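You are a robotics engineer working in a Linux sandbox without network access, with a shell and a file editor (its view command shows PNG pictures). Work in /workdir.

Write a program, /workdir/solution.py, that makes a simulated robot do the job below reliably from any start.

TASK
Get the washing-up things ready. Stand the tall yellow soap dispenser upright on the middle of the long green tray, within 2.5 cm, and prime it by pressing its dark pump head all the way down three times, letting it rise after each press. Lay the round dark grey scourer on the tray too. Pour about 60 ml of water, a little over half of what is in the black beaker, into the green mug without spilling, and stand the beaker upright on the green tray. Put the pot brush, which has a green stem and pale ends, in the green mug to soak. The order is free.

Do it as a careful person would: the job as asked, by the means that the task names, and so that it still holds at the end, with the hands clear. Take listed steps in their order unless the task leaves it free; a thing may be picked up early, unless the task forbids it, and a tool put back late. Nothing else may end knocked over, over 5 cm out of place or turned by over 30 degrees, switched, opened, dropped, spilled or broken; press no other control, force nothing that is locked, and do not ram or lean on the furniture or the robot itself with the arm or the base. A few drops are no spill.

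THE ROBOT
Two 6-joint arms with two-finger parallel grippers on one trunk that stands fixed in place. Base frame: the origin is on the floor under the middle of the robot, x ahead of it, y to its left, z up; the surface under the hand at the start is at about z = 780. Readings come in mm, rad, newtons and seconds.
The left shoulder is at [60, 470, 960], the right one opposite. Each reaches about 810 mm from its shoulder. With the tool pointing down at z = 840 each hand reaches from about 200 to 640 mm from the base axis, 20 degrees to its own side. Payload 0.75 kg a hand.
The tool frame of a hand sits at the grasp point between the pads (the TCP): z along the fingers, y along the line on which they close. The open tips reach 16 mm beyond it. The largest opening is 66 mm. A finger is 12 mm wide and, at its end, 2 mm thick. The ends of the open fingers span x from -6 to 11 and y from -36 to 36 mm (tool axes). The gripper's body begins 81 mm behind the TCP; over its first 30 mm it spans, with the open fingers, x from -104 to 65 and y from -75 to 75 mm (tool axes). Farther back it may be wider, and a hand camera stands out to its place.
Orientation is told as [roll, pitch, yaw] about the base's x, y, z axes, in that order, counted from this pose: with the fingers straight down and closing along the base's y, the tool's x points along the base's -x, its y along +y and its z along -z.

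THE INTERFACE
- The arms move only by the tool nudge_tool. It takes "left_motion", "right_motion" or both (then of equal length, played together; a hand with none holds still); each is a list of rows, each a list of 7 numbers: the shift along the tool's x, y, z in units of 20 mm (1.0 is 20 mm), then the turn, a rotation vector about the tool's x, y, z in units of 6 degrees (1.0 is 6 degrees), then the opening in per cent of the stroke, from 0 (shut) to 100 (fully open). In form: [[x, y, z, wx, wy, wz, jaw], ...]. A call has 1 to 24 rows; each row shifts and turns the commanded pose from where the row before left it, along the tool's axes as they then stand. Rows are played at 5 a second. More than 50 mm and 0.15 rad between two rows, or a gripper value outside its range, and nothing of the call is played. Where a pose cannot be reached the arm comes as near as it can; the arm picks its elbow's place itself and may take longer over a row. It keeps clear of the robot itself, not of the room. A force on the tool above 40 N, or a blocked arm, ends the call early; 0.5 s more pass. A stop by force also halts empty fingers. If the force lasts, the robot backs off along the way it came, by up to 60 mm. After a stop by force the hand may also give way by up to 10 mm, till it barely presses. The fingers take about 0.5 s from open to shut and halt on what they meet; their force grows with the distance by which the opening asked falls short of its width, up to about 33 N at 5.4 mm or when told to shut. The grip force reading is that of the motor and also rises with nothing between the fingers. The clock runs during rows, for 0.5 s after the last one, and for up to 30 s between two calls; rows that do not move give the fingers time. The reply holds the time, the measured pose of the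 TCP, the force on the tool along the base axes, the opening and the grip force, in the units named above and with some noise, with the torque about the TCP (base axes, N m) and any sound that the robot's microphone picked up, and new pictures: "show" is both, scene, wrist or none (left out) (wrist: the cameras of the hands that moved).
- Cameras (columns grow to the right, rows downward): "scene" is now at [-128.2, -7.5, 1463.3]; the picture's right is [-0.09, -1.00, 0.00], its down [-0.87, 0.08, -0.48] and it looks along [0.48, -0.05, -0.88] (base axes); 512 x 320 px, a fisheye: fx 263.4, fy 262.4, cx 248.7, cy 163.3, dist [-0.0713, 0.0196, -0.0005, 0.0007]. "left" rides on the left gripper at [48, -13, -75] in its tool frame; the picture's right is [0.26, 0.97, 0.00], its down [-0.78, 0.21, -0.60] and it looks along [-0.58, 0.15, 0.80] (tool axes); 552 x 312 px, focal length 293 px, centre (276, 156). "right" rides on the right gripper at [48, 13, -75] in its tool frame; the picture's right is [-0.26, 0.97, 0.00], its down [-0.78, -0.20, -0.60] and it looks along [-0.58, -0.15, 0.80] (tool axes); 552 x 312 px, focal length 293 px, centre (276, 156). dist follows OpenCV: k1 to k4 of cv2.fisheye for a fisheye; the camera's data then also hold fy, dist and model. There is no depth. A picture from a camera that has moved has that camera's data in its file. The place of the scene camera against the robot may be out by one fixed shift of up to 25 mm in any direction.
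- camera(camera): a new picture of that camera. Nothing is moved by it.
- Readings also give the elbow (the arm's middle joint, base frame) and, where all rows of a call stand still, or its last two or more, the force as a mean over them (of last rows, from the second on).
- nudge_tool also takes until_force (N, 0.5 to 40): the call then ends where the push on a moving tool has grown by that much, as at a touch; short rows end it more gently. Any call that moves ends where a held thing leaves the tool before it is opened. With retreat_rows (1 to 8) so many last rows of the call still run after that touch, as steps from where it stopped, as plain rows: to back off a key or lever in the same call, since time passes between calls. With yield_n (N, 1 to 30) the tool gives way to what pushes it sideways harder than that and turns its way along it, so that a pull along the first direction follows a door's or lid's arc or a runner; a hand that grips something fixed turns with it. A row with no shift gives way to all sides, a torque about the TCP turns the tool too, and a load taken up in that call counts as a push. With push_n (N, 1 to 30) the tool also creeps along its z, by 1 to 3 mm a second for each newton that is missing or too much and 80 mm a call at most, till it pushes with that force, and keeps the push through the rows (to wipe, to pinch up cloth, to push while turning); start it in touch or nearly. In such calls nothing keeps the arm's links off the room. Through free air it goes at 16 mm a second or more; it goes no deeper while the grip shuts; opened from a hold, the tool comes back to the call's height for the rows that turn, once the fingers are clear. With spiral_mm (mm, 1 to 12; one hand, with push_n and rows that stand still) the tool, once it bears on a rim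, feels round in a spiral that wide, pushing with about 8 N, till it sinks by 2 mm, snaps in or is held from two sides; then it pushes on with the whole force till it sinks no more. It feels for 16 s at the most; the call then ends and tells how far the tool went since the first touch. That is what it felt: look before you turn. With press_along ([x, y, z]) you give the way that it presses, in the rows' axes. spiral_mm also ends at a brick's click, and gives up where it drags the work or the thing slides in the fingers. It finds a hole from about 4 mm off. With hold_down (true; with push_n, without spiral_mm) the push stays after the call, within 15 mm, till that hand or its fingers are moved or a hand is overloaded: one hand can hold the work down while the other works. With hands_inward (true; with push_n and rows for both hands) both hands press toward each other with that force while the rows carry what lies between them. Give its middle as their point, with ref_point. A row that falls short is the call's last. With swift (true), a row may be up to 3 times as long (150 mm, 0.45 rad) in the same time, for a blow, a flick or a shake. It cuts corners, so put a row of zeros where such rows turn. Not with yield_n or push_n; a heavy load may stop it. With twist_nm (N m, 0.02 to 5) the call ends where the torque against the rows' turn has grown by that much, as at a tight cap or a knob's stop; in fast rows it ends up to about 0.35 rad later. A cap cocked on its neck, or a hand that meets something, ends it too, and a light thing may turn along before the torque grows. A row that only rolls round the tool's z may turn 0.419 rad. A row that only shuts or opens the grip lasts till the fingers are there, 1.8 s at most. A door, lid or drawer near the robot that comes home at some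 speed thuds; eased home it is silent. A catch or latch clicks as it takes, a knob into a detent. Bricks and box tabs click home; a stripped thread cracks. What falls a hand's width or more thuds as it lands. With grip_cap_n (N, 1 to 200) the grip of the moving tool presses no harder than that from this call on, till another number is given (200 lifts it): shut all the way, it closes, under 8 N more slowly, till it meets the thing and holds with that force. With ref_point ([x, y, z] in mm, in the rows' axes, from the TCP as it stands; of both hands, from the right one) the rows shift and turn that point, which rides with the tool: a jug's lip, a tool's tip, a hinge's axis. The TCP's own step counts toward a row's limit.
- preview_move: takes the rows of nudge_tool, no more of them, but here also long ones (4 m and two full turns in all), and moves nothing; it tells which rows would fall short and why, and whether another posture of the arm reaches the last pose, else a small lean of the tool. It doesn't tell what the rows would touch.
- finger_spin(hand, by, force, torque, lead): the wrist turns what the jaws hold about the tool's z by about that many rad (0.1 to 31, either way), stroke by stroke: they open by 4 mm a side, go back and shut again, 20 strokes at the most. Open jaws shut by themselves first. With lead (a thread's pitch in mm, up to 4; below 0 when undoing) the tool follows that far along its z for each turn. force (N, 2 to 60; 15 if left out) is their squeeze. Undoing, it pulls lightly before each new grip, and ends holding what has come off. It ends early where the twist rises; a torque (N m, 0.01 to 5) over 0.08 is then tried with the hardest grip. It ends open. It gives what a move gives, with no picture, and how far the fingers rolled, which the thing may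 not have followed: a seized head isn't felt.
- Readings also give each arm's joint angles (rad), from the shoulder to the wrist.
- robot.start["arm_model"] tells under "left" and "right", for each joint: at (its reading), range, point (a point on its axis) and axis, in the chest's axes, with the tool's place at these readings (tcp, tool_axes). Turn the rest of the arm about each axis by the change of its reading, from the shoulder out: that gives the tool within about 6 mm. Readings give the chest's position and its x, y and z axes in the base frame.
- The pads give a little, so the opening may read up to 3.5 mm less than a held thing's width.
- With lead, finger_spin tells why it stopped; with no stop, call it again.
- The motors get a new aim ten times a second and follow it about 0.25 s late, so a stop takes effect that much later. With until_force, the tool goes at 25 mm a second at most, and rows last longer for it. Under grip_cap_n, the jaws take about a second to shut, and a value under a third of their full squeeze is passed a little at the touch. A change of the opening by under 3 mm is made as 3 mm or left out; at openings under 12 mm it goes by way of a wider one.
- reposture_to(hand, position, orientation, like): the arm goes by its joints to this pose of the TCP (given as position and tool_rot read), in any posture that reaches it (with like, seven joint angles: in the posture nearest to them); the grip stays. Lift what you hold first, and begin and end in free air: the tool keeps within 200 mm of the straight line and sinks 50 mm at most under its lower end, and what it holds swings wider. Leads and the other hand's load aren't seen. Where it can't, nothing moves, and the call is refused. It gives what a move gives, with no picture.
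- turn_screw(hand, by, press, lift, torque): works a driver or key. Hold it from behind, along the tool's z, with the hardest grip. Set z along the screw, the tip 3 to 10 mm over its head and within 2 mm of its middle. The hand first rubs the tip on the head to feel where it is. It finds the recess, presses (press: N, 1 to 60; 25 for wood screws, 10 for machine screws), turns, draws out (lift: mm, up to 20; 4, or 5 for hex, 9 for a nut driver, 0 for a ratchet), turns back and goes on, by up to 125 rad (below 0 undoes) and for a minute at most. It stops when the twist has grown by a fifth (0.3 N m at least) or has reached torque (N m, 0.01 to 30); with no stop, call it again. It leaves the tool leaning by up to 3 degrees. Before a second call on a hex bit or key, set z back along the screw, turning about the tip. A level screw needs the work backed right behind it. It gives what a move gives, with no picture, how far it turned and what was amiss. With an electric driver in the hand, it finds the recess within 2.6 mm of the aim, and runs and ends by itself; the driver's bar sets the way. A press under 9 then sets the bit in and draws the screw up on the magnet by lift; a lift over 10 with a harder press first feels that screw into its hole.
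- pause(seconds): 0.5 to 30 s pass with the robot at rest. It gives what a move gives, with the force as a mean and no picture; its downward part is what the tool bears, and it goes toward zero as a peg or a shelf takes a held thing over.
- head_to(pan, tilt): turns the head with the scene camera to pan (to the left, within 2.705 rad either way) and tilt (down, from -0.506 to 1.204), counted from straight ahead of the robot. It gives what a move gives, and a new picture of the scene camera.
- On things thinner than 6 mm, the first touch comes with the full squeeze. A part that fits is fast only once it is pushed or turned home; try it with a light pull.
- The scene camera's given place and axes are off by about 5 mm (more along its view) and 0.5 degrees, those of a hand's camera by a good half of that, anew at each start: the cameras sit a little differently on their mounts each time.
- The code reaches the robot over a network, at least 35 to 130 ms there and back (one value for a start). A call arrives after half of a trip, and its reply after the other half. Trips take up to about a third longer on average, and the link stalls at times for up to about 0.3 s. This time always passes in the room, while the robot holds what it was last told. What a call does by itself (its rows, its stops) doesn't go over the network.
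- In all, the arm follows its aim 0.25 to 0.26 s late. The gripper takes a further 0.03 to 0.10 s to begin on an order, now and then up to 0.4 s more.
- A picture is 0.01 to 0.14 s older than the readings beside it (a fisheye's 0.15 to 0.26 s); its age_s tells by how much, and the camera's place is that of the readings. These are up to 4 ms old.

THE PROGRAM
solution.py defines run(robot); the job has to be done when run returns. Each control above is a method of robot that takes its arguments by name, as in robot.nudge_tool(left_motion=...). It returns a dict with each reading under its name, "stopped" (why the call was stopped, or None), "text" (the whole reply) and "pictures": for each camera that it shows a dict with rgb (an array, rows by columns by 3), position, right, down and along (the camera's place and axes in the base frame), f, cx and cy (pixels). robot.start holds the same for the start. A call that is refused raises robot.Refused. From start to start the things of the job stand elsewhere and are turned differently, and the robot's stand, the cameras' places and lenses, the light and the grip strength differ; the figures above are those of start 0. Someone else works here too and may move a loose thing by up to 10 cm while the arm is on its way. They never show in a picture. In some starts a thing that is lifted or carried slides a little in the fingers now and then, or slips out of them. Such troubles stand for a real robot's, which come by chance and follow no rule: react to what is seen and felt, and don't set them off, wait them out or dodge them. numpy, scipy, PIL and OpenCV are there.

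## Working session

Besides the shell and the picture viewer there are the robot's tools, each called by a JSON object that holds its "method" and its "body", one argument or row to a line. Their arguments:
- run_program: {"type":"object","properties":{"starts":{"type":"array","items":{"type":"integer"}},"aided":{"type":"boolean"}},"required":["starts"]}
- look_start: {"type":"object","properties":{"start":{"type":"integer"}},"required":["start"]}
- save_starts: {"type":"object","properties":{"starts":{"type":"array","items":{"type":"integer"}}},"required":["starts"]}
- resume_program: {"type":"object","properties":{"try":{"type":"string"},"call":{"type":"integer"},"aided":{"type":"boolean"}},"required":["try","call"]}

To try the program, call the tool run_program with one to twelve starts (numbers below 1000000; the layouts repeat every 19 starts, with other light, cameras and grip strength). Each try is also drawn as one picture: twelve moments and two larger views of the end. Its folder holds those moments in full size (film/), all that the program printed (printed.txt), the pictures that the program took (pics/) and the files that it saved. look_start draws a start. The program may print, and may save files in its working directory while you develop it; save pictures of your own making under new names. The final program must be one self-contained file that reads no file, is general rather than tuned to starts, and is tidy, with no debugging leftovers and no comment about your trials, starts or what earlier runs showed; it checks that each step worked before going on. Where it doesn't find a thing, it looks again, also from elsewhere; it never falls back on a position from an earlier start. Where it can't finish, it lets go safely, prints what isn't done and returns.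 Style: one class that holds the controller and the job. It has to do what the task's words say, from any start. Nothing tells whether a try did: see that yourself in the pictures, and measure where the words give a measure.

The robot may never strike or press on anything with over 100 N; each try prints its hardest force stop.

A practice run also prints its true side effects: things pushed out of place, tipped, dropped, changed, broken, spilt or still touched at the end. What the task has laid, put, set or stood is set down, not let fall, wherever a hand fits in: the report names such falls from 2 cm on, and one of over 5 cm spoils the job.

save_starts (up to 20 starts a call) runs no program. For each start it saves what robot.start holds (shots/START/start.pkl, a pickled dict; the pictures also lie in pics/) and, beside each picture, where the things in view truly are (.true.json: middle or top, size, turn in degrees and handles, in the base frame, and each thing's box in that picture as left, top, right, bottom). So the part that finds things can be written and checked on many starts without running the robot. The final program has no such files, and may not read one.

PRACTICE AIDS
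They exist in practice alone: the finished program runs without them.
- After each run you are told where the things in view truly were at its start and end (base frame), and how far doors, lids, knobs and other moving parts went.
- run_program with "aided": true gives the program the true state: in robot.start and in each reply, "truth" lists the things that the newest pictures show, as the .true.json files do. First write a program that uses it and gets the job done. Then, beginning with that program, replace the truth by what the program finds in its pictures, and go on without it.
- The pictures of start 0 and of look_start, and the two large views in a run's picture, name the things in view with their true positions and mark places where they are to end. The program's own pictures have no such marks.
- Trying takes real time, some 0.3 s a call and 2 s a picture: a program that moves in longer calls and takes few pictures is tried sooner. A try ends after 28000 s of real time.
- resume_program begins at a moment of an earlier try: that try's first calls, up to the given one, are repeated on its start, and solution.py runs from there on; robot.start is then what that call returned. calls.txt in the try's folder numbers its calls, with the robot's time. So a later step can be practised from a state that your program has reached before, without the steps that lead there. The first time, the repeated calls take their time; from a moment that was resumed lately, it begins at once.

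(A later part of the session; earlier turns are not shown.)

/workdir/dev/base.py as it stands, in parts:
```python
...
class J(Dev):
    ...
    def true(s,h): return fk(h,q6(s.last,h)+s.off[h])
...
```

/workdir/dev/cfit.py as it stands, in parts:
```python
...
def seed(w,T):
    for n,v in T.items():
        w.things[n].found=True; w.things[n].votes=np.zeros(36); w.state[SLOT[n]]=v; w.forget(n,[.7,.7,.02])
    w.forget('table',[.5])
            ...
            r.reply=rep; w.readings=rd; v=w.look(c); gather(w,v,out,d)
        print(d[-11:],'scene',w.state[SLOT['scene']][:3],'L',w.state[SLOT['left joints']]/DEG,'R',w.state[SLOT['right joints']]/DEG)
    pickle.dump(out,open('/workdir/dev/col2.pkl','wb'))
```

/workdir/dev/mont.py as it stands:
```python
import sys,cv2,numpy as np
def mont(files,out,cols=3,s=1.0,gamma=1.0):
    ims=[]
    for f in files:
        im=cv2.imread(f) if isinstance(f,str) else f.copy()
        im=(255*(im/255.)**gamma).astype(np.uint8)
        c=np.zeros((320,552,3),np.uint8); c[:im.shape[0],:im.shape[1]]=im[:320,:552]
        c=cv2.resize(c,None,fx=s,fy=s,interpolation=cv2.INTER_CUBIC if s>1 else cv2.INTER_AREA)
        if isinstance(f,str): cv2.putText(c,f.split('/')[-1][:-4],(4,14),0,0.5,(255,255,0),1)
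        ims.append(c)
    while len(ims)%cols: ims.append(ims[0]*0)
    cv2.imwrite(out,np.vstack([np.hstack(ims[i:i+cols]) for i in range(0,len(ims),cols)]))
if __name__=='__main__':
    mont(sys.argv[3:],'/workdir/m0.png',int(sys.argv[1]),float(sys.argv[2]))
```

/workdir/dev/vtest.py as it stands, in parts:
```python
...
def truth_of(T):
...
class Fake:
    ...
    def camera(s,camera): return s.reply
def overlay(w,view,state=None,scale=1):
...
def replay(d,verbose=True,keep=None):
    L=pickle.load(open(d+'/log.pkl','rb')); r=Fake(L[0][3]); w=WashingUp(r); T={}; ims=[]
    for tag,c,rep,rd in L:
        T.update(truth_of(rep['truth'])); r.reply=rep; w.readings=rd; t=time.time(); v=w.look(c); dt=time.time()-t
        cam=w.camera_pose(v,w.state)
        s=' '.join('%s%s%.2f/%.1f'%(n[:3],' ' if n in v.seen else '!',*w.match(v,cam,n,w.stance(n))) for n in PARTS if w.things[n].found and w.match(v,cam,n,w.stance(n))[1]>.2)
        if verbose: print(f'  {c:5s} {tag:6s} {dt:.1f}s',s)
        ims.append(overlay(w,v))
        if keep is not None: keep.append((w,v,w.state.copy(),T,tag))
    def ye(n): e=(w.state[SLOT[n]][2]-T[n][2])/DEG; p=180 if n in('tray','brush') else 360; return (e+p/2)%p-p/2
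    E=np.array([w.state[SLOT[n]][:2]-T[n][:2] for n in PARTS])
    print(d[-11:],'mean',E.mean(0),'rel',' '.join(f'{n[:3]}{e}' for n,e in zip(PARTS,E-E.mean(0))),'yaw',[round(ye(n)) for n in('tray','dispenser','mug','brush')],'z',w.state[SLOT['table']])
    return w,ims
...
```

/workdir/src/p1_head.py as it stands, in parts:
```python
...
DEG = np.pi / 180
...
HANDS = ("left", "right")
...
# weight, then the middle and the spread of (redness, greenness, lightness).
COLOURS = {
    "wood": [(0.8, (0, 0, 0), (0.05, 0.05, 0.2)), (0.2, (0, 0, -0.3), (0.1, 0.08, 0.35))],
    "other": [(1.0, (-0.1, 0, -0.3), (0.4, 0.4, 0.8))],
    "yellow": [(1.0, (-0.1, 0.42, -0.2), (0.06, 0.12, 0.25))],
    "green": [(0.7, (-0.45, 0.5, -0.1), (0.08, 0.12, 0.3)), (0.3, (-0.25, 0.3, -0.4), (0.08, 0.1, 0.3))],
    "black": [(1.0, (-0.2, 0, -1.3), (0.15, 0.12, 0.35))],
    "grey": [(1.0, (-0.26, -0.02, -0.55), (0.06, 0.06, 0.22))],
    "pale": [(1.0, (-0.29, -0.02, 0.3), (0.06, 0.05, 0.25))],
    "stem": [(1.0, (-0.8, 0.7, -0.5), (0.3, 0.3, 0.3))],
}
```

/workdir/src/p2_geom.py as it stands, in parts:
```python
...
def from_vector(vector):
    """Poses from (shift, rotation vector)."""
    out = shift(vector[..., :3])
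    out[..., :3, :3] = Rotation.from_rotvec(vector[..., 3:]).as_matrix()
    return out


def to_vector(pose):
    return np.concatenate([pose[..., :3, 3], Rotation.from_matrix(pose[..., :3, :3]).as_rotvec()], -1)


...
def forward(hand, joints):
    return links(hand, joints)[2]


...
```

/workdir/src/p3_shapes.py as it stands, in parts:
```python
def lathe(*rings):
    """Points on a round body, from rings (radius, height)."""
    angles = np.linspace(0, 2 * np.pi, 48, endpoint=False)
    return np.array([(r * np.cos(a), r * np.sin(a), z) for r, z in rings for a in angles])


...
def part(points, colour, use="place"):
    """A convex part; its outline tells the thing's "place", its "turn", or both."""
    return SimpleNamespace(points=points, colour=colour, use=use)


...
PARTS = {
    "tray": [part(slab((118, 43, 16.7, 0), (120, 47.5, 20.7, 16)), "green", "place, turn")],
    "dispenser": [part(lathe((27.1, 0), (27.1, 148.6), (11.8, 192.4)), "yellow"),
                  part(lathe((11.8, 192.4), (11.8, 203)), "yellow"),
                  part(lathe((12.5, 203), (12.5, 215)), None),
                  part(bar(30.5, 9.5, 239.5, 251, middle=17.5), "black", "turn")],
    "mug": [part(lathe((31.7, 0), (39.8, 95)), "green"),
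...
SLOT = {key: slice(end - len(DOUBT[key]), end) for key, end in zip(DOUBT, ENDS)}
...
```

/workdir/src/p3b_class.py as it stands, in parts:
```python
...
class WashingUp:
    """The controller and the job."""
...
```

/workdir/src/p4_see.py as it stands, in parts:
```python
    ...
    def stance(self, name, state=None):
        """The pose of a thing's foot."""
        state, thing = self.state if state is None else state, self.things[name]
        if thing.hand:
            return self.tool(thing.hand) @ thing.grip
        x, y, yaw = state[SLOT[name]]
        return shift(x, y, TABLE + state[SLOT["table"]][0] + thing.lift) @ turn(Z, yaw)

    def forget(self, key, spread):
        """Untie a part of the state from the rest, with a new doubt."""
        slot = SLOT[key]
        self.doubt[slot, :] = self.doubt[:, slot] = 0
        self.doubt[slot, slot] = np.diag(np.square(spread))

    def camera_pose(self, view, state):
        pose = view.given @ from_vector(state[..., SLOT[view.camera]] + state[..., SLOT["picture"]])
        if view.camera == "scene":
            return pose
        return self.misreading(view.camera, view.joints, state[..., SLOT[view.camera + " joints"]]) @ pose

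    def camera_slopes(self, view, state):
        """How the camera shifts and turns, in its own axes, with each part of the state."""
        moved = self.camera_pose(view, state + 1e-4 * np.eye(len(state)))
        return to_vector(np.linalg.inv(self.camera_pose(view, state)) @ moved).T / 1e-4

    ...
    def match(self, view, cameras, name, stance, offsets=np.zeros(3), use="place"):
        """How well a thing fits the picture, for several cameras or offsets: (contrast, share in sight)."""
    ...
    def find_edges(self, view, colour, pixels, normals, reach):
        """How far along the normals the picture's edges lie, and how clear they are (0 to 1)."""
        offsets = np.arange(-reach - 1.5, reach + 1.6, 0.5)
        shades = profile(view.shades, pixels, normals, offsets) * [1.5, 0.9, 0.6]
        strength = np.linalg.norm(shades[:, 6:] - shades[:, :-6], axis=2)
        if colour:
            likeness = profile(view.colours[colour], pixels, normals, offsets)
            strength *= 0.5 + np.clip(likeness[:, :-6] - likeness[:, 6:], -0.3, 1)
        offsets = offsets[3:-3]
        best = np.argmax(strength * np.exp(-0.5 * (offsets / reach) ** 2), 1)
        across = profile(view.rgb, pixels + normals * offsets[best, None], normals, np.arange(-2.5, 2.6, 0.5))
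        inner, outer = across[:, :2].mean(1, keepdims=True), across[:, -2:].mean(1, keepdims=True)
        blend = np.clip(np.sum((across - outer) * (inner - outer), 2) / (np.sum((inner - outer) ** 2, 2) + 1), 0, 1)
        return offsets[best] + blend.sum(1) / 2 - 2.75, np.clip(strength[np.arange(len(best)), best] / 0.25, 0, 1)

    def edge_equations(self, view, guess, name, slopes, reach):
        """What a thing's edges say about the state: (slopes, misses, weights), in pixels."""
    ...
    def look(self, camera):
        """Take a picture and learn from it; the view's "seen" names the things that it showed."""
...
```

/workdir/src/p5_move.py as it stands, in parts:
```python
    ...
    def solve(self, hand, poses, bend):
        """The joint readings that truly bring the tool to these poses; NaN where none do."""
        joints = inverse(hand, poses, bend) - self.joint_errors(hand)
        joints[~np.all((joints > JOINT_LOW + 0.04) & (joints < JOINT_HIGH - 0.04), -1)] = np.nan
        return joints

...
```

View /workdir/m0.png

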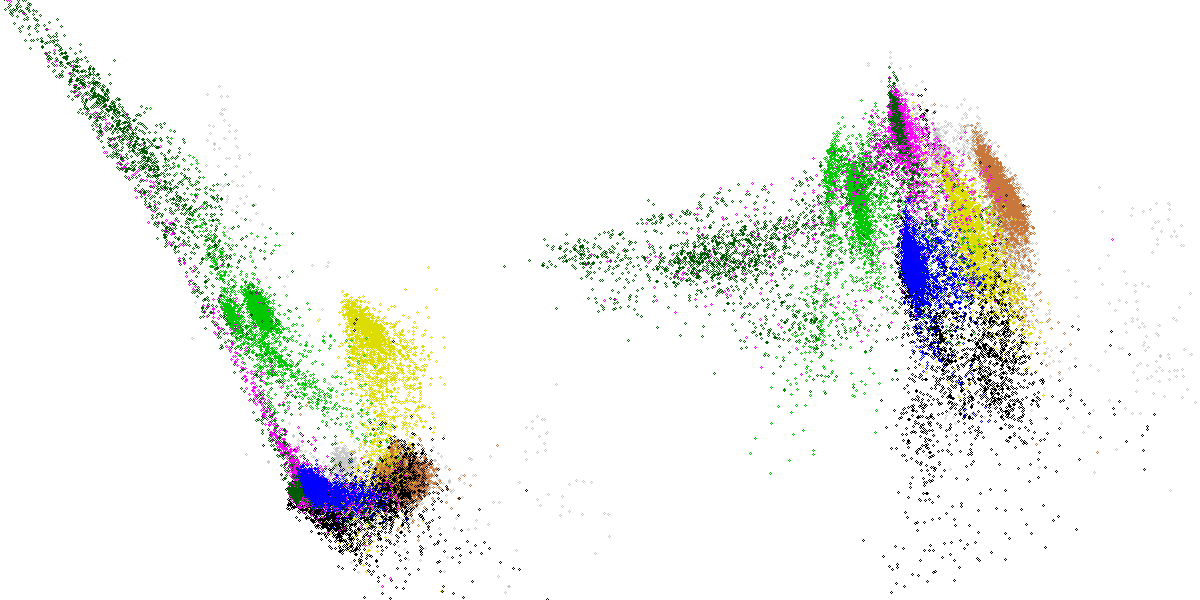

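```bash
cd /workdir; python - <<'E'
import re
p='src/p1_head.py'; s=open(p).read()
i=s.index('COLOURS = {')
s=s[:i]+'''COLOURS = {
    "wood": [(0.5, (0.03, 0, -0.12), (0.04, 0.05, 0.22)), (0.5, (-0.02, 0.02, 0.17), (0.04, 0.05, 0.13))],
    "other": [(1.0, (-0.1, 0, -0.3), (0.4, 0.4, 0.8))],
    "yellow": [(0.6, (-0.11, 0.44, -0.1), (0.04, 0.08, 0.2)), (0.4, (-0.05, 0.32, -0.45), (0.06, 0.11, 0.27))],
    "green": [(0.65, (-0.45, 0.51, 0.02), (0.06, 0.05, 0.2)), (0.35, (-0.39, 0.43, -0.25), (0.12, 0.15, 0.45))],
    "black": [(0.85, (-0.12, -0.07, -1.15), (0.11, 0.08, 0.45)), (0.15, (-0.27, -0.06, -0.52), (0.03, 0.04, 0.15))],
    "grey": [(0.8, (-0.26, -0.02, -0.43), (0.03, 0.03, 0.15)), (0.2, (-0.18, -0.05, -0.55), (0.05, 0.03, 0.2))],
    "pale": [(0.75, (-0.3, -0.02, 0.48), (0.03, 0.04, 0.15)), (0.25, (-0.21, -0.04, 0.12), (0.06, 0.04, 0.22))],
    "stem": [(0.6, (-0.73, 0.91, -0.4), (0.15, 0.2, 0.25)), (0.4, (-1.06, 1.33, -0.4), (0.2, 0.25, 0.2))],
}
'''
open(p,'w').write(s)
p='src/p3_shapes.py'; s=open(p).read()
s=s.replace('''                  part(lathe((11.8, 192.4), (11.8, 203)), "yellow"),
                  part(lathe((12.5, 203), (12.5, 215)), None),
''','''                  part(lathe((11.8, 192.4), (12.5, 215)), None),
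''')
open(p,'w').write(s)
E
cat > dev/dtest.py <<'E'
from vtest import *
import json
from multiprocessing import Pool
def one(s):
    if isinstance(s,int):
        st=pickle.load(open(f'/workdir/shots/{s}/start.pkl','rb')); T={}
        for c in('scene','left','right'): T.update(truth_of(json.load(open(f'/workdir/shots/{s}/pics/000_{c}.true.json'))['things']))
    else:
        st=pickle.load(open(s+'/log.pkl','rb'))[0][2]; T=truth_of(st['truth']); s=s[-11:]
    r=Fake(st); r.reply=st; w=WashingUp(r); v=w.look('scene'); cam=w.camera_pose(v,w.state); out=[]; sc={}
    for n in PARTS:
        if n not in T: continue
        if not w.things[n].found: out.append(n+' none'); continue
        e=np.linalg.norm(w.state[SLOT[n]][:2]-T[n][:2]); m=w.match(v,cam,n,w.stance(n))
        if e>45: out.append(f'{n} WRONG {w.state[SLOT[n]][:2]} {m[0]:.2f}/{m[1]:.2f}')
        else: sc[n]=m[0]
    return s,out,sc
R=Pool(2).map(one,list(range(59))+sorted(glob.glob('/workdir/runs/01[34]_*')))
print('; '.join(f'{s}: {" ".join(o)}' for s,o,_ in R if o))
for n in PARTS: print(n,np.percentile([100*r[2][n] for r in R if n in r[2]],[0,5,20,50]))
E
export OMP_NUM_THREADS=1 OPENBLAS_NUM_THREADS=1; time python dev/dtest.py
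```

```text
1: dispenser none; 22: dispenser none; 29: tray WRONG [618.5 -82.7] 0.73/0.81; 56: mug none
tray [84.  92.1 95.  96.4]
dispenser [80.9 84.1 88.  91.7]
mug [60.5 62.5 71.3 76.8]
beaker [64.9 68.7 73.6 77.8]
brush [63.6 69.8 76.3 80.8]
scourer [88.2 89.5 92.3 95.9]
real	0m39.722s
user	1m11.459s
sys	0m2.528s
```

```bash
cd /workdir; cat dev/e5.py dev/pour.json; cat dev/e6.py; python - <<'E'
import sys; sys.path.insert(0,'/workdir/dev')
from vtest import *
import json
for s in range(19):
    T={}
    for c in('scene','left','right'): T.update(truth_of(json.load(open(f'/workdir/shots/{s}/pics/000_{c}.true.json'))['things']))
    print(s,' '.join(f'{n[:3]} {T[n][0]:.0f},{T[n][1]:.0f}'+(f',{T[n][2]/DEG:.0f}' if n in('tray','mug','brush','dispenser') else '') for n in PARTS if n in T))
E
```

```text
def pour(d,h,mug,lip,az,plan):
    # plan: list of (tilt, lip ahead of centre, lip above rim, extra shoulder bias deg), one row each
    u=aim(az,0)[:,2]; path=[]; bias=d.q[h]-d.tgt[h]
    for t,a,H,b2 in plan:
        Rt=aim(az,40+t); d.tgt[h]=d.sol(h,mug+[0,0,95+H]+u*a-Rt@lip,Rt); path.append(d.tgt[h]+bias+np.radians([0,b2,0,0,0,0]))
    d.play(h,path,swift=True); d.rep(h,"pour")
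def height(t,a,clear=9):
    phi=math.radians(90-t-4.4); return min((a+40)*math.tan(phi),85*math.sin(phi))+clear/math.cos(phi)
def run(robot):
    d = J(robot,OFF0); h='left'
    b=np.array([431,49,780.]); mug=np.array([306+13.9,-39-5.6,780.])
    R=aim(-50-18,40); g=b+[0,0,38]
    lip=R.T@(np.array([0,0,47.])+aim(-68,0)[:,2]*31); az=-85; u=aim(az,0)[:,2]
    A=0
    if robot.start['t']<1:
        robot.head_to(pan=0.0, tilt=0.85)
        d.jmove(h,look_pose(h,b+[0,0,50],aim(-60,100),220),aim(-60,100)); d.cam(h,'level')
        d.jmove(h,g-R[:,2]*130+[0,0,90],R)
        d.line(h,g-R[:,2]*80); d.settle(h,2)
        d.line(h,g-R[:,2]*35); d.settle(h,2)
        d.line(h,g,step=6); d.settle(h,2)
        d.grip(h,0)
        d.line(h,g+[0,0,30],step=5)
        d.line(h,g+[0,0,125]); d.settle(h)
        for t,H in ((0,105),(25,85),(33,height(33,A))):
            Rt=aim(az,40+t); d.line(h,mug+[0,0,95+H]+u*A-Rt@lip,Rt,about=lip,astep=.04); d.settle(h,1)
        d.settle(h,1)
        pickle.dump((d.q,d.tgt,d.jaw),open('/workdir/dev/state5.pkl','wb')); d.last=robot.pause(seconds=1); print('RESUME HERE')
    else: d.q,d.tgt,d.jaw=pickle.load(open('/workdir/dev/state5.pkl','rb'))
    A,up,T,dwell,down=json.load(open('/workdir/dev/pour.json'))
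    if A: Rt=aim(az,73); d.line(h,mug+[0,0,95+height(33,A)]+u*A-Rt@lip,Rt,about=lip,step=4); d.last=robot.pause(seconds=1)
    ts=list(np.arange(T,33,-up)[::-1])+[T]*dwell; plan=[(t,A,height(t,A),0) for t in ts]
    plan+=[(t,A,height(t,A),-2.7) for t in np.arange(T-down,25,-down)]
    print(len(plan)); pour(d,h,mug,lip,az,plan)
    d.last=robot.pause(seconds=1)
    Rt=aim(az,40); d.line(h,mug+[0,0,95+110]-Rt@lip,Rt,about=lip,astep=.04)
    d.line(h,[400,200,980],R)
    d.jmove('right',look_pose('right',mug+[0,0,20],aim(50,112),230),aim(50,112)); d.cam('right','mug'); d.cam('scene')
    d.save()
[0,4,67,3,7]
class L(J):
    def play(s,h,path,jaw=None,**kw):
        q0=s.q[h]; r0=q6(s.last,h); super().play(h,path,jaw,**kw)
        s.data.append(dict(h=h,q0=q0,r0=r0,path=np.array(path),r=q6(s.last,h),F=s.last[h+'_force'],T=s.last[h+'_torque'],load=s.load,w=s.last[h+'_width'],p=s.last[h+'_position'],rot=s.last[h+'_tool_rot'],stopped=s.last['stopped']))
        if s.last['stopped']: s.q[h]=q6(s.last,h); s.tgt[h]=s.q[h]
def tr(d,*names):
    r=d.cam('scene'); print([(x['name'],x['centre'],x.get('tilt'),{k:v for k,v in x.items() if k not in('name','centre','size','yaw','tilt','foot_top_z')}) for x in r['truth'] if x['name'] in names])
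def down(d,h,n,lim=5):
    for k in range(n):
        d.line(h,d.pos(h)-[0,0,4],step=2)
        if d.true(h)[0][2]-d.pos(h)[2]>lim: break
def run(robot):
    d = L(robot,OFF0); d.data=[]; d.load=0; h='left'
    try: job(d,robot)
    finally: pickle.dump(d.data,open('data.pkl','wb')); d.save()
def job(d,robot):
    h='left'
    robot.head_to(pan=0.0, tilt=0.85)
    D=np.array([476,229,780.]); T=np.array([587,39,787.])
    d.jmove(h,[280,400,1180],aim(-15,80)); R=aim(-50,10); g=D+[0,0,203]
    d.jmove(h,g-R[:,2]*150+[0,0,30],R); d.cam(h,'pre')
    d.line(h,g-R[:,2]*70); d.settle(h,3); d.cam(h,'pre')
    d.line(h,g,step=8); d.settle(h,2); d.cam(h,'at')
    d.grip(h,0); d.cam(h,'held'); d.load=1
    d.line(h,g+[0,0,80],step=8); d.settle(h,2); tr(d,'soap dispenser'); d.cam(h,'held')
    R=aim(-58,10); g=T+[0,0,203]
    d.line(h,g+[0,0,70],R); d.settle(h,2); d.line(h,g+[0,0,25]); d.settle(h,2); tr(d,'soap dispenser'); down(d,h,12,7); d.load=0
    d.grip(h,100); d.line(h,g-R[:,2]*90); tr(d,'soap dispenser'); d.grip(h,0)
    d.line(h,g-R[:,2]*90+[0,0,90])
    D=np.array([x for x in d.log[-1][2]['truth'] if x['name']=='soap dispenser'][0]['centre']); D[2]=787
    R=aim(-45,40); tip=np.array([6,0,16.]); g=D+[0,0,251]-R@tip
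    d.line(h,g+[0,0,40],R); d.line(h,g+[0,0,15]); d.settle(h,2); d.cam(h,'pump'); d.load=2
    for k in range(11):
        d.line(h,d.pos(h)-[0,0,8],step=4); tr(d,'soap pump')
        if d.last['stopped']: break
    d.cam(h,'pump'); d.line(h,g+[0,0,60]); d.load=0; tr(d,'soap pump','soap dispenser')
    d.jmove(h,[300,470,1150],aim(0,90))
    h='right'
    S=np.array([471,-138,780.]); R=aim(39,70); g=S+[0,0,21]
    d.jmove(h,g-R[:,2]*120,R); d.settle(h,2); d.cam(h,'pre')
    d.line(h,g-R[:,2]*50); d.settle(h,2); d.cam(h,'pre')
    d.line(h,g,step=6); d.settle(h,1); d.grip(h,0); d.cam(h,'held')
    d.line(h,g+[0,0,80]); tr(d,'steel scourer')
    R=aim(60,50); g=T+[-8,-75,19]; 
    d.line(h,g+[0,0,70],R); d.line(h,g+[0,0,22]); d.settle(h,2); down(d,h,10); d.grip(h,100); d.line(h,g-R[:,2]*90); tr(d,'steel scourer')
    B=np.array([238,-229,780.]); R=aim(69,70); g=B+[0,0,113]
    d.line(h,g+[0,0,120],R); d.settle(h,2); d.cam(h,'pre'); d.line(h,g-R[:,2]*50); d.settle(h,2); d.cam(h,'pre')
    d.line(h,g,step=6); d.settle(h,1); d.grip(h,0); d.cam(h,'held')
    d.line(h,g+[0,0,140]); tr(d,'pot brush'); M=np.array([306+13.9,-39-5.6,780.]); g=M+[0,0,113]
    d.line(h,g+[0,0,130]); d.settle(h,2); d.cam(h,'over'); d.line(h,g+[0,0,60]); d.settle(h,2); d.line(h,g+[0,0,25]); d.settle(h,1); down(d,h,10); tr(d,'pot brush')
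    d.grip(h,70); d.line(h,g+[0,0,120]); d.cam(h,'after'); tr(d,'pot brush')
0 tra 587,39,-96 dis 476,229,-36 mug 320,-45,158 bea 431,49 bru 238,-229,-111 sco 471,-138
1 tra 613,61,80 dis 534,292,-103 mug 401,12,136 bea 483,196 bru 412,-193,36 sco 538,-259
2 tra 550,-9,86 dis 421,154,-10 mug 332,20,-152 bea 410,256 bru 394,-124,177 sco 463,-291
3 tra 630,60,79 dis 565,284,-71 mug 346,13,146 bea 348,230 bru 304,-181,-110 sco 490,-185
4 tra 635,58,76 dis 534,330,-153 mug 463,-10,-159 bea 376,106 bru 459,-135,164 sco 533,-248
5 tra 554,-5,95 dis 403,175,-84 mug 284,-100,-59 bea 414,62 bru 391,-152,-151 sco 486,-334
6 tra 604,-16,-122 dis 538,203,12 mug 411,56,-74 bea 305,133 bru 403,-257,153 sco 515,-206
7 tra 588,-122,-80 dis 364,129,-81 mug 330,-171,166 bea 358,-63 bru 321,-351,-102 sco 391,-460
8 tra 628,132,-86 dis 418,378,-137 mug 382,99,-94 bea 385,280 bru 426,-223,-56 sco 487,-113
9 tra 600,66,105 dis 450,287,-247 mug 297,69,81 bea 412,132 bru 352,-43,71 sco 379,-231
10 tra 605,-39,99 dis 497,68,-185 mug 394,-55,-11 bea 324,103 bru 291,-201,134 sco 478,-216
11 tra 623,-52,83 dis 573,164,-182 mug 371,-178,-124 bea 392,73 bru 372,-386,174 sco 467,-350
12 tra 639,58,-82 dis 434,283,40 mug 410,-29,-136 bea 448,190 bru 325,-240,-60 sco 508,-302
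13 tra 581,19,-104 dis 518,232,-227 mug 393,19,103 bea 395,254 bru 387,-260,106 sco 355,-93
14 tra 594,-17,-69 dis 445,168,72 mug 401,-79,-71 bea 377,61 bru 295,-188,66 sco 477,-363
15 tra 608,22,-75 dis 528,331,-191 mug 423,-11,-95 bea 400,95 bru 363,-130,-74 sco 528,-202
16 tra 534,25,-118 dis 488,276,-150 mug 348,14,-107 bea 370,154 bru 386,-209,-37 sco 465,-319
17 tra 601,18,-74 dis 543,267,-54 mug 353,-92,168 bea 326,77 bru 396,-325,108 sco 479,-250
18 tra 597,23,107 dis 428,267,-127 mug 432,-15,-91 bea 316,43 bru 552,-208,66 sco 479,-219
```

```bash
cd /workdir; cat > dev/rtest.py <<'E'
from vtest import *
ims=[]
for d in sorted(glob.glob('/workdir/runs/01[34]_*')):
    w,_=replay(d,False)
    R=w.relief.reshape(len(RELIEF_GRID[0]),-1); im=cv2.applyColorMap(np.uint8(R*1.4),cv2.COLORMAP_JET); im[R==0]=255
    im=cv2.resize(im[::-1,::-1],None,fx=5,fy=5,interpolation=0)
    for n in PARTS:
        x,y,_=w.state[SLOT[n]]; cv2.circle(im,(int((660+6-y)/12*5),int((894-x)/12*5)),12,(0,0,0),2)
    ims.append(im)
cv2.imwrite('/workdir/m0.png',np.vstack([np.hstack(ims[i:i+3]) for i in (0,3,6)]))
E
export OMP_NUM_THREADS=1 OPENBLAS_NUM_THREADS=1; python dev/rtest.py
```

```text
/013_start0 mean [-2.   5.6] rel tra[ 3.2 10.7] dis[3.4 2.2] mug[-1.6 -2.9] bea[ 0.3 -1.4] bru[-3.7 -3.9] sco[-1.6 -4.7] yaw [0, -4, 2, 0] z [-0.8]
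014_start11 mean [8.6 3.3] rel tra[-0.6  2.3] dis[0.7 3.3] mug[-0.4 -1.5] bea[-0.6  2. ] bru[ 1.3 -2.9] sco[-0.3 -3.2] yaw [0, 12, 4, -1] z [-1.5]
014_start13 mean [-0.3 -0.3] rel tra[-0.2 -0.8] dis[1.6 3.8] mug[0.7 1.2] bea[-0.2  4.2] bru[ 0.8 -5.8] sco[-2.7 -2.7] yaw [-1, -3, -3, -2] z [-3.2]
014_start15 mean [ 6.4 -4.5] rel tra[-0.2 -3.1] dis[6.2 3.7] mug[-1.1  0.3] bea[0.3 1.6] bru[-2.3  1. ] sco[-3.  -3.3] yaw [-1, -9, -5, 1] z [0.9]
014_start18 mean [2.4 2.4] rel tra[-0.8 -0.9] dis[0.5 4.5] mug[0.5 0.2] bea[-1.5  1.9] bru[ 2.3 -2.3] sco[-1.  -3.4] yaw [0, 8, 1, 3] z [-2.3]
/014_start2 mean [0.3 2.9] rel tra[1.4 0.9] dis[-0.6  3.4] mug[-0.6 -1.3] bea[-2.6  5.1] bru[ 1.3 -2.6] sco[ 1.  -5.5] yaw [0, 0, 2, -1] z [-3.7]
/014_start5 mean [3.1 8.1] rel tra[0.6 1.3] dis[1.1 4. ] mug[-1.6 -1.9] bea[-0.2  1.4] bru[ 0.3 -0.7] sco[-0.1 -4.2] yaw [-1, -6, -1, 1] z [-0.5]
/014_start7 mean [6.1 6.1] rel tra[-0.6 -0.1] dis[3.5 6. ] mug[-0.2 -0.4] bea[-0.1  1.8] bru[-0.3 -3.1] sco[-2.3 -4.1] yaw [0, 11, 4, 0] z [3.4]
/014_start8 mean [-7.1  1.8] rel tra[-2.5  1.6] dis[-0.2  4.7] mug[-0.3 -0.1] bea[-2.5  2.4] bru[ 4.9 -5. ] sco[ 0.8 -3.7] yaw [1, 7, 134, 1] z [-5.6]
```

View /workdir/m0.png

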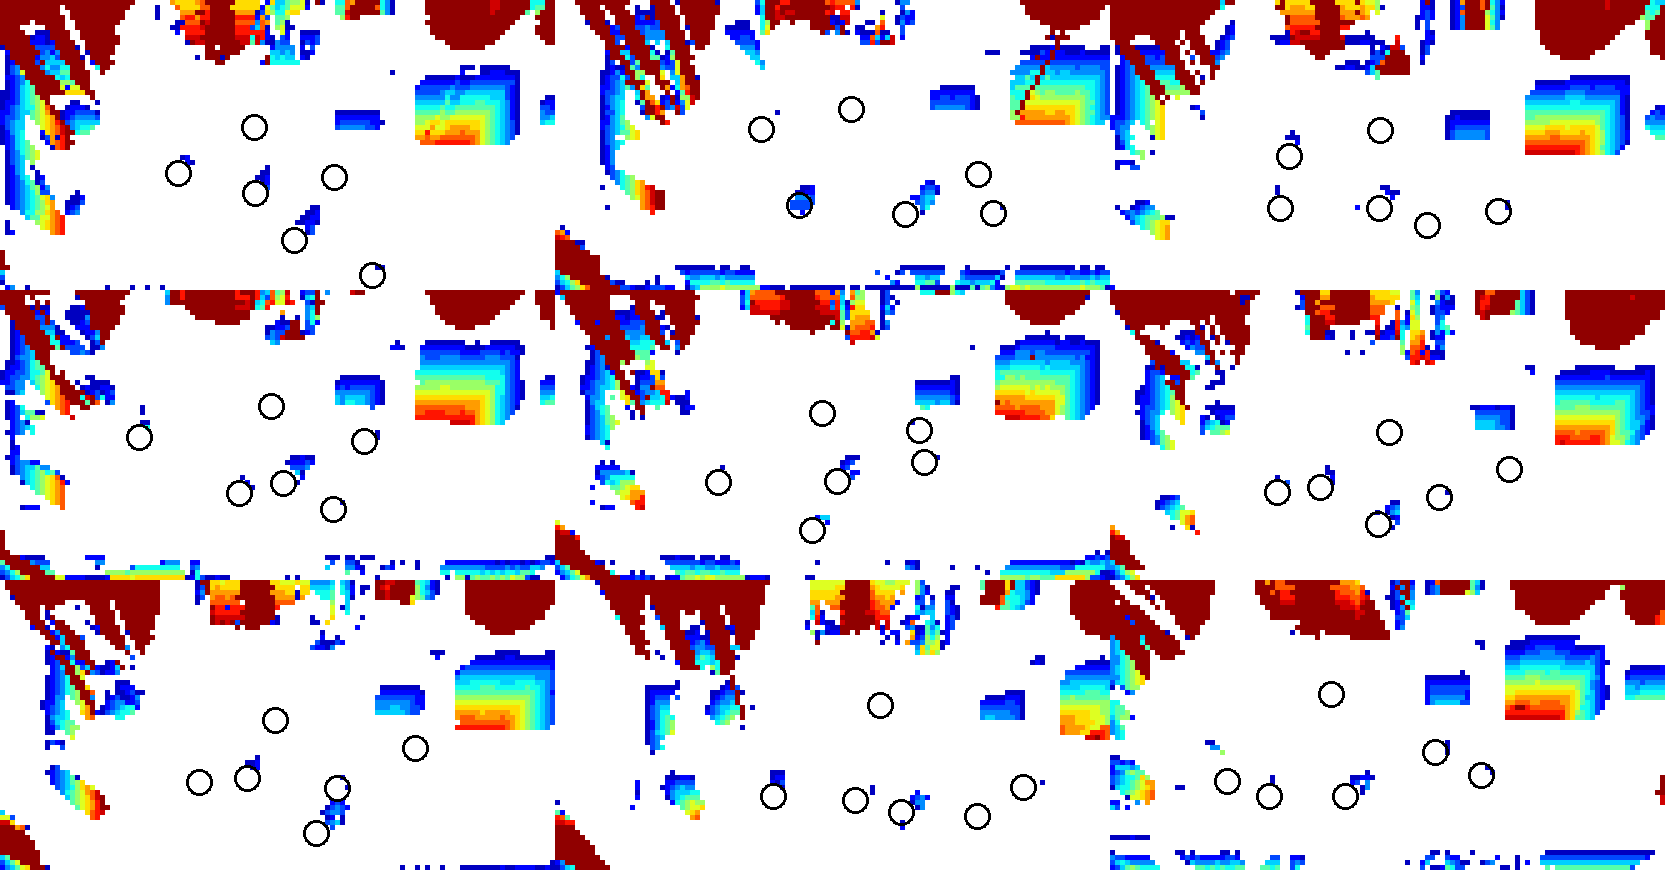

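```bash
cd /workdir; cat > dev/btest.py <<'E'
from cfit import *
np.set_printoptions(precision=2)
R={}
for d in sorted(glob.glob('/workdir/runs/01[34]_*')):
    L=pickle.load(open(d+'/log.pkl','rb')); r=Fake(L[0][3]); w=WashingUp(r); T=truth_of(L[0][2]['truth']); seed(w,T); w.hunt=lambda *a:(0,0,None)
    for tag,c,rep,rd in L:
        for n,v in truth_of(rep['truth']).items():
            if np.abs(v-T[n])[:2].max()>3: print(d,tag,c,n,'moved',T[n],v); T[n]=v
        seed(w,T)
        r.reply=rep; w.readings=rd; v=w.look(c); sl=w.camera_slopes(v,w.state)
        for n in v.seen:
            rows,m,wt=w.edge_equations(v,w.state,n,sl,2)
            if len(m)>20: R.setdefault((n,c=='scene'),[]).append((np.median(m),np.linalg.norm(w.camera_pose(v,w.state)[:3,3]-w.stance(n)[:3,3]),np.std(m)))
for k,a in sorted(R.items()):
    a=np.array(a); near=a[:,1]<330; print(k,len(a),'far',a[~near].mean(0),'near',a[near].mean(0) if near.any() else '')
E
export OMP_NUM_THREADS=1 OPENBLAS_NUM_THREADS=1; python dev/btest.py
```

```text
('beaker', False) 43 far [ -0.21 464.66   0.49] near [  0.   278.13   0.77]
('beaker', True) 27 far [ -0.33 874.68   0.32] near 
('brush', False) 39 far [ -0.22 489.2    1.02] near [ -0.02 313.57   1.29]
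('brush', True) 24 far [ -0.11 891.46   0.83] near 
('dispenser', False) 31 far [ -0.03 492.13   0.71] near 
('dispenser', True) 26 far [ -0.27 932.96   0.63] near 
('mug', False) 40 far [ -0.01 476.37   0.59] near [  0.12 268.1    0.81]
('mug', True) 26 far [ -0.05 848.94   0.67] near 
('scourer', False) 37 far [ -0.18 482.34   0.54] near [ -0.15 301.04   0.5 ]
('scourer', True) 26 far [ -0.24 940.19   0.27] near 
('tray', False) 53 far [ -0.05 541.74   0.55] near 
('tray', True) 25 far [ -0.08 990.45   0.49] near 
```

```bash
cd /workdir; export OMP_NUM_THREADS=1 OPENBLAS_NUM_THREADS=1; sed -i 's/return offsets\[best\] + blend.sum(1) \/ 2 - 2.75,/return offsets[best] + blend.sum(1) \/ 2 - 2.57,/' src/p4_see.py; python dev/vtest.py runs/01[34]_*; python dev/vtest.py runs/014_start8 | tail -6;  python - <<'E'
import cv2
im=cv2.imread('/workdir/m0.png'); cv2.imwrite('/workdir/m0.png',im[640:960])
E
```

```text
/013_start0 mean [-4.1  1.9] rel tra[ 1.2 -0.5] dis[2.8 1.7] mug[-0.6 -0.3] bea[0.5 0.3] bru[-2.1  0.3] sco[-1.8 -1.5] yaw [0, -4, 2, 0] z [-0.9]
014_start11 mean [4.2 3.3] rel tra[-2.   2.1] dis[-1.   0.9] mug[ 0.3 -1.3] bea[-0.3  0. ] bru[ 2.8 -0.8] sco[ 0.2 -1. ] yaw [1, 2, 4, 0] z [-1.1]
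014_start13 mean [-3.4 -0.9] rel tra[-0.6  0.3] dis[0.6 1.8] mug[0.7 1.2] bea[-0.3  1.7] bru[ 1.5 -3.3] sco[-1.9 -1.7] yaw [0, -3, -3, -1] z [-2.4]
014_start15 mean [ 4.3 -3.7] rel tra[-0.9 -3.1] dis[5.3 1.3] mug[-0.7  0.4] bea[0.7 1. ] bru[-1.3  1.9] sco[-3.1 -1.7] yaw [0, 11, -5, 1] z [1.3]
014_start18 mean [-1.7  3. ] rel tra[-1.6 -1. ] dis[0.8 2.2] mug[0.5 0.3] bea[-0.4  1.5] bru[ 1.6 -1. ] sco[-1. -2.] yaw [0, 8, 1, 3] z [-1.7]
/014_start2 mean [-3.6  2.2] rel tra[1.1 0.8] dis[-0.5  2.4] mug[-0.8 -0.9] bea[-2.1  2.9] bru[ 1.7 -1.7] sco[ 0.6 -3.6] yaw [0, 0, 2, 0] z [-3.1]
/014_start5 mean [0.5 6.6] rel tra[-0.3  0.9] dis[1.1 2.1] mug[-0.7 -1.4] bea[-0.2  0.5] bru[0.7 0.1] sco[-0.6 -2.2] yaw [-1, 4, -1, 2] z [0.]
/014_start7 mean [2.4 4.5] rel tra[-2.3 -0.6] dis[4.  3.2] mug[ 0.7 -0.1] bea[0.8 1.4] bru[-0.  -1.5] sco[-3.1 -2.4] yaw [-1, 1, 4, 0] z [3.6]
/014_start8 mean [-8.9 -2.9] rel tra[-5.1 10.9] dis[-2.3  0.7] mug[-0.  -2.1] bea[-3.3 -0.8] bru[ 8.2 -4.7] sco[ 2.5 -4. ] yaw [1, 7, 4, 1] z [-3.8]
  right survey 0.6s tra 0.83/1.0 bru 0.85/1.0 sco 0.92/1.0
  right survey 0.3s tra 0.85/0.6 mug 0.47/1.0 bru 0.78/0.9 sco 0.89/1.0
  right level  0.3s tra 0.59/0.3 mug 0.58/0.9 bea 0.71/0.5
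  right near   0.3s tra 0.82/0.5 bru 0.78/1.0 sco 0.78/0.9
  scene arm    0.3s tra 0.83/1.0 dis 0.90/0.9 mug 0.72/1.0 bea 0.77/1.0 bru 0.83/1.0 sco 0.96/1.0
/014_start8 mean [-8.9 -2.9] rel tra[-5.1 10.9] dis[-2.3  0.7] mug[-0.  -2.1] bea[-3.3 -0.8] bru[ 8.2 -4.7] sco[ 2.5 -4. ] yaw [1, 7, 4, 1] z [-3.8]
```

View /workdir/m0.png

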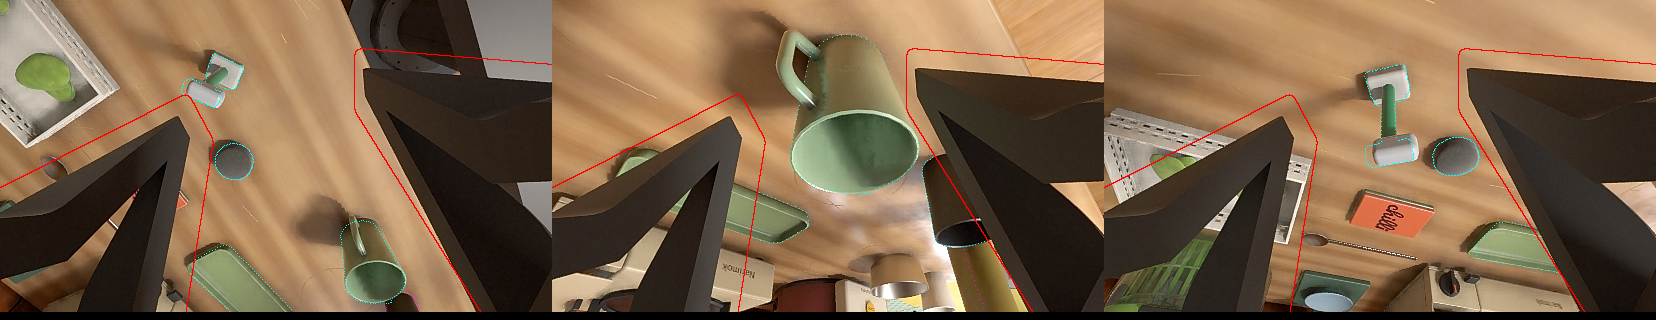

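```bash
cd /workdir; export OMP_NUM_THREADS=1 OPENBLAS_NUM_THREADS=1; cat > dev/t1.py <<'E'
from vtest import *
from mont import mont
K=[]; w,ims=replay(sys.argv[1],False,K)
for w,v,st,T,tag in K:
    E=np.array([st[SLOT[n]][:2]-T[n][:2] for n in PARTS]); print(v.camera[:2],tag,E.mean(0),' '.join(f'{n[:3]}{e}' for n,e in zip(PARTS,E-E.mean(0))),st[SLOT['table']],st[SLOT['right joints']]/DEG)
mont([overlay(w,K[i][1],K[i][2]) for i in (0,1,5)],'/workdir/m0.png',3,1)
a=overlay(w,K[0][1],K[0][2],4)[480:900,480:1400]; b=overlay(w,K[1][1],K[1][2],2)[200:620,300:900]
cv2.imwrite('/workdir/m0.png',np.hstack([a,b]))
E
python dev/t1.py runs/014_start8
```

```text
/014_start8 mean [-8.9 -2.9] rel tra[-5.1 10.9] dis[-2.3  0.7] mug[-0.  -2.1] bea[-3.3 -0.8] bru[ 8.2 -4.7] sco[ 2.5 -4. ] yaw [1, 7, 4, 1] z [-3.8]
sc scene [-12.9   6.5] tra[-4.   1.1] dis[-0.2  1.8] mug[0.4 0.3] bea[-1.9  1. ] bru[ 7.2 -2.6] sco[-1.4 -1.6] [-0.3] [-0. -0. -0. -0. -0. -0.]
le survey [-7.4  1. ] tra[-3.3  1.6] dis[-1.5  2.3] mug[0.1 0.2] bea[-2.5  0.8] bru[ 7.9 -3.2] sco[-0.7 -1.8] [-0.7] [-0. -0. -0. -0. -0. -0.]
le survey [-6.6  0.3] tra[-3.4  1.2] dis[-1.  2.] mug[-0.8 -0.3] bea[-2.3  1.2] bru[ 7.7 -2.9] sco[-0.2 -1.2] [-1.1] [-0. -0. -0. -0. -0. -0.]
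le level [-7.9  1.8] tra[-3.2  1.4] dis[-1.3  1.5] mug[-0.7 -0.3] bea[-2.7  1. ] bru[ 8.  -2.6] sco[-0.  -0.9] [-1.2] [-0. -0. -0. -0. -0. -0.]
sc arm [-8.4  1.6] tra[-3.4  1.4] dis[-1.2  1.5] mug[-0.6 -0.2] bea[-2.5  1. ] bru[ 8.1 -2.5] sco[-0.3 -1.1] [-1.2] [-0. -0. -0. -0. -0. -0.]
ri survey [-13.9  -1.5] tra[-3.   0.7] dis[0.9 2. ] mug[-0.4  0.2] bea[-1.   1.6] bru[ 4.2 -2.6] sco[-0.7 -1.9] [-2.3] [-1.  -0.3 -0.6 -0.2  3.  -0.9]
ri survey [-11.4  -0.4] tra[-3.6  0.6] dis[-1.   0.8] mug[3.6 6.9] bea[-2.5  0.2] bru[ 4.1 -4.5] sco[-0.6 -4. ] [-3.1] [-0.8 -0.3 -0.8 -1.1  3.  -1.2]
ri level [ 2.2 -4.9] tra[ 6.  -3.8] dis[-12.6   6.1] mug[ 8.9 -2.5] bea[ 6.8 -2.8] bru[-1.6  1. ] sco[-7.5  2. ] [-3.8] [-1.3  1.2 -2.1 -1.7  2.8 -2.4]
ri near [-3.5 -4.7] tra[-11.6  14.7] dis[-7.7  2.5] mug[11.3 -6.1] bea[ 8.5 -6.3] bru[ 2.6 -2.8] sco[-3.  -1.9] [-3.8] [-1.   0.3 -0.3 -1.8  1.9 -2.5]
sc arm [-8.9 -2.9] tra[-5.1 10.9] dis[-2.3  0.7] mug[-0.  -2.1] bea[-3.3 -0.8] bru[ 8.2 -4.7] sco[ 2.5 -4. ] [-3.8] [-1.1  0.4 -0.4 -1.7  2.  -2.3]
```

View /workdir/m0.png

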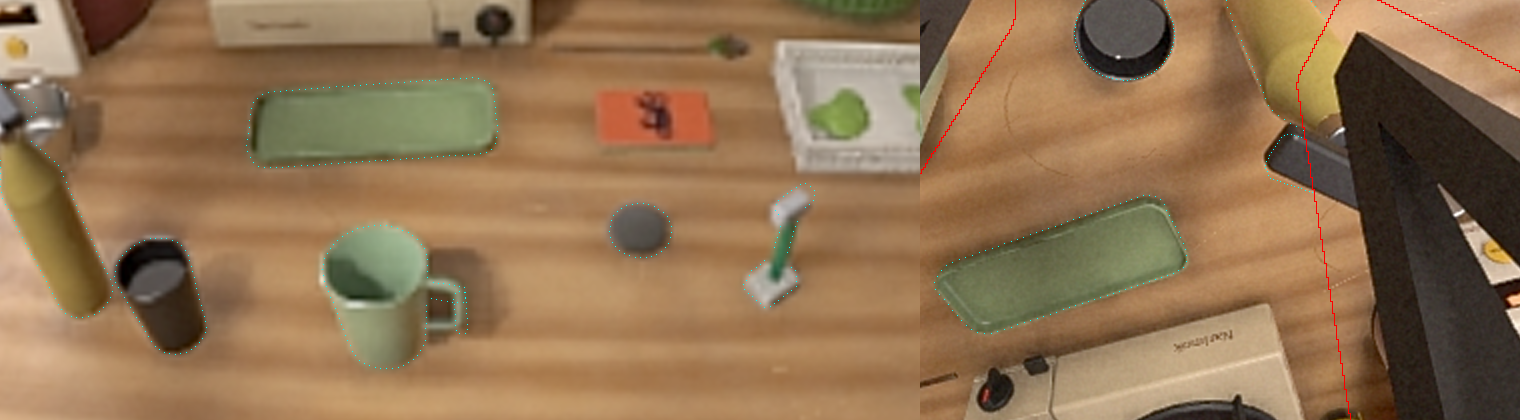

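```bash
cd /workdir; export OMP_NUM_THREADS=1 OPENBLAS_NUM_THREADS=1; cat > dev/t2.py <<'E'
from cfit import *
# independent camera pose per picture, things pinned at the truth
np.set_printoptions(precision=1)
V=[]
for d in sorted(glob.glob('/workdir/runs/01[34]_*')):
    L=pickle.load(open(d+'/log.pkl','rb')); T=truth_of(L[0][2]['truth'])
    for tag,c,rep,rd in L:
        r=Fake(rd); w=WashingUp(r); seed(w,T); w.hunt=lambda *a:(0,0,None); w.vote_on_turn=lambda *a:0
        if c!='scene':
            r.reply=L[0][2]; w.readings=L[0][3]; w.look('scene'); seed(w,T); w.forget(c,[4,4,4,.02,.02,.02]); w.readings=rd
        r.reply=rep; v=w.look(c); v=w.look(c); sl=w.camera_slopes(v,w.state)
        V.append(dict(d=d,tag=tag,c=c,v=v,cam=w.camera_pose(v,w.state),cov=sl@w.doubt@sl.T,T=T,seen=v.seen,rd=rd))
        del v.colours['other'],v.colours['wood']
        v.colours={k:np.float16(x) for k,x in v.colours.items()}; v.rgb=np.uint8(v.rgb)
pickle.dump(V,open('/workdir/dev/views.pkl','wb'))
E
python dev/t2.py; cat > dev/t3.py <<'E'
from cfit import *
from scipy.optimize import least_squares
V=pickle.load(open('/workdir/dev/views.pkl','rb'))
for d in sorted({x['d'] for x in V}):
  for h in HANDS:
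    S=[x for x in V if x['d']==d and x['c']==h]
    def res(p,raw=False):
        out=[]
        for x in S:
            q=x['v'].joints; cam=forward(h,q+p[:6]*DEG)@np.linalg.inv(forward(h,q))@x['v'].given@from_vector(p[6:]*[1,1,1,DEG,DEG,DEG])
            e=to_vector(np.linalg.inv(cam)@x['cam']); C=x['cov']+np.diag(np.array([.7,.7,.7,.15*DEG,.15*DEG,.15*DEG])**2)
            out.append((e/[1,1,1,DEG,DEG,DEG],e@np.linalg.solve(C,e)) if raw else np.linalg.solve(np.linalg.cholesky(C),e))
        return out if raw else np.r_[np.concatenate(out),p/[1.5,1.3,1.6,2.5,2.5,2.5,2,2,2.5,.4,.4,.4]]
    p=least_squares(res,np.zeros(12)).x; R=res(p,1)
    print(d[-7:],h[0],p[:6],'chi2',[round(c) for e,c in R])
    if max(c for e,c in R)>25:
        for x,(e,c) in zip(S,R): print('     ',x['tag'],(x['v'].joints/DEG).round(),e,[n[:3] for n in x['seen']])
E
python dev/t3.py
```

```text
_start0 l [ 1.1  0.8 -0.6 -3.6  0.5 -1.4] chi2 [6, 4, 2]
_start0 r [-1.2  0.1 -1.   1.8  3.2  0.9] chi2 [4, 17, 3, 6]
start11 l [-0.5  0.3 -0.   0.5  0.1  0.9] chi2 [10, 2, 4]
start11 r [-1.  -1.   0.4  3.2 -0.1  1.1] chi2 [8, 13, 4, 10]
start13 l [ 0.4  0.3 -0.9 -1.2  1.7 -3.1] chi2 [1, 4, 2]
start13 r [ 1.4  0.6 -1.3 -3.4  2.5  2.3] chi2 [10, 46, 14, 41]
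      survey [ 48.   1.  80.   1. 105.   5.] [-1.  -0.4  1.4 -0.3  0.5 -0.1] ['tra', 'dis', 'mug', 'bru', 'sco']
      survey [ 43.   1.  88.  -4.  99. -30.] [ 4.9  9.  -4.6  1.3 -0.7  0.1] ['tra', 'mug', 'bru', 'sco']
      level [58. 38. 56. -0. 79.  1.] [-3.1 -1.4 -0.6 -0.5  0.6 -0.3] ['tra', 'dis', 'mug', 'bea']
      near [ 36. -13. 119.  -0.  67.   4.] [ 6.2 -1.8  2.   0.3 -1.5  0.4] ['tra', 'bru']
start15 l [ 0.4 -0.5  0.8 -0.8 -1.7  5.5] chi2 [6, 4, 4]
start15 r [ 0.4 -0.  -0.2 -1.  -0.7 -3.1] chi2 [28, 10, 10, 15]
      survey [ 45.  12.  66.   0. 108.   4.] [-8.   1.6 -0.3  0.2  0.8  0.2] ['tra', 'mug', 'bru', 'sco']
      survey [ 46.   6.  81.  -4. 100. -29.] [-3.7 -2.8 -0.4 -0.3  0.5  0. ] ['tra', 'mug', 'bea', 'bru', 'sco']
      level [52. 42. 50.  0. 91.  1.] [ 3.1  0.9  1.4  0.1 -0.3  0. ] ['tra', 'dis', 'mug', 'bea', 'sco']
      near [ 51.  -1. 106.  -1.  68.   3.] [ 4.2 -1.  -0.9 -0.1 -0.5 -0.2] ['tra', 'dis', 'mug', 'bea', 'bru']
start18 l [ 0.8  1.1 -0.7 -2.8  0.5 -2. ] chi2 [16, 2, 7]
start18 r [-0.5  0.5 -1.   0.1  0.9  3.5] chi2 [13, 5, 12, 34]
      survey [ 39.  15.  61.   1. 110.   4.] [ 1.9  4.3 -3.4  0.5 -0.4  0.1] ['tra', 'bea', 'bru', 'sco']
      survey [ 36.  15.  68.  -4. 104. -29.] [-1.6 -2.6  2.4 -0.4  0.1  0.1] ['tra', 'mug', 'bru', 'sco']
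      level [51. 42. 48. -0. 91.  1.] [-2.3 -0.7 -0.2 -0.3  0.8  0. ] ['tra', 'mug', 'bru', 'sco']
      near [30. 18. 80. -0. 74.  3.] [ 9.5  4.   1.   1.2 -2.2 -0.4] ['bru', 'sco']
_start2 l [-1.3  1.1 -1.7  1.   3.  -1.9] chi2 [2, 4, 6]
_start2 r [-0.2 -0.8  0.1 -0.1  0.8  0.5] chi2 [5, 3, 8, 5]
_start5 l [ 0.2  0.4 -0.8 -3.4  2.4 -0.8] chi2 [5, 2, 1]
_start5 r [-2.1 -1.4  0.7  4.8  1.4 -0.4] chi2 [5, 4, 5, 4]
_start7 l [ 0.7 -1.   1.   0.3 -2.1  1.4] chi2 [4, 1, 3]
_start7 r [-0.2  0.5 -1.1 -0.6  1.4 -1.2] chi2 [21, 5, 9, 6]
_start8 l [ 1.1  0.4 -0.8 -2.6  1.3 -4. ] chi2 [3, 2, 1]
_start8 r [ 0.4  0.8 -1.1 -2.3  2.   1. ] chi2 [83, 36, 50, 83]
      survey [ 46.  20.  54.   1. 112.   4.] [-16.7   8.9   2.3   1.    2.2   1.2] ['tra', 'bru', 'sco']
      survey [ 46.   9.  76.  -4. 101. -29.] [10.8  6.8 -0.7  0.9 -1.4 -0. ] ['tra', 'mug', 'bru', 'sco']
      level [61. 38. 59. -0. 69.  1.] [-4.  -2.1  2.5 -0.7  0.9 -0.8] ['tra', 'mug', 'bea']
      near [ 37.  -3. 109.  -1.  67.   3.] [ 8.3  0.2 -7.3  0.8 -1.6  0.9] ['tra', 'bru', 'sco']
```

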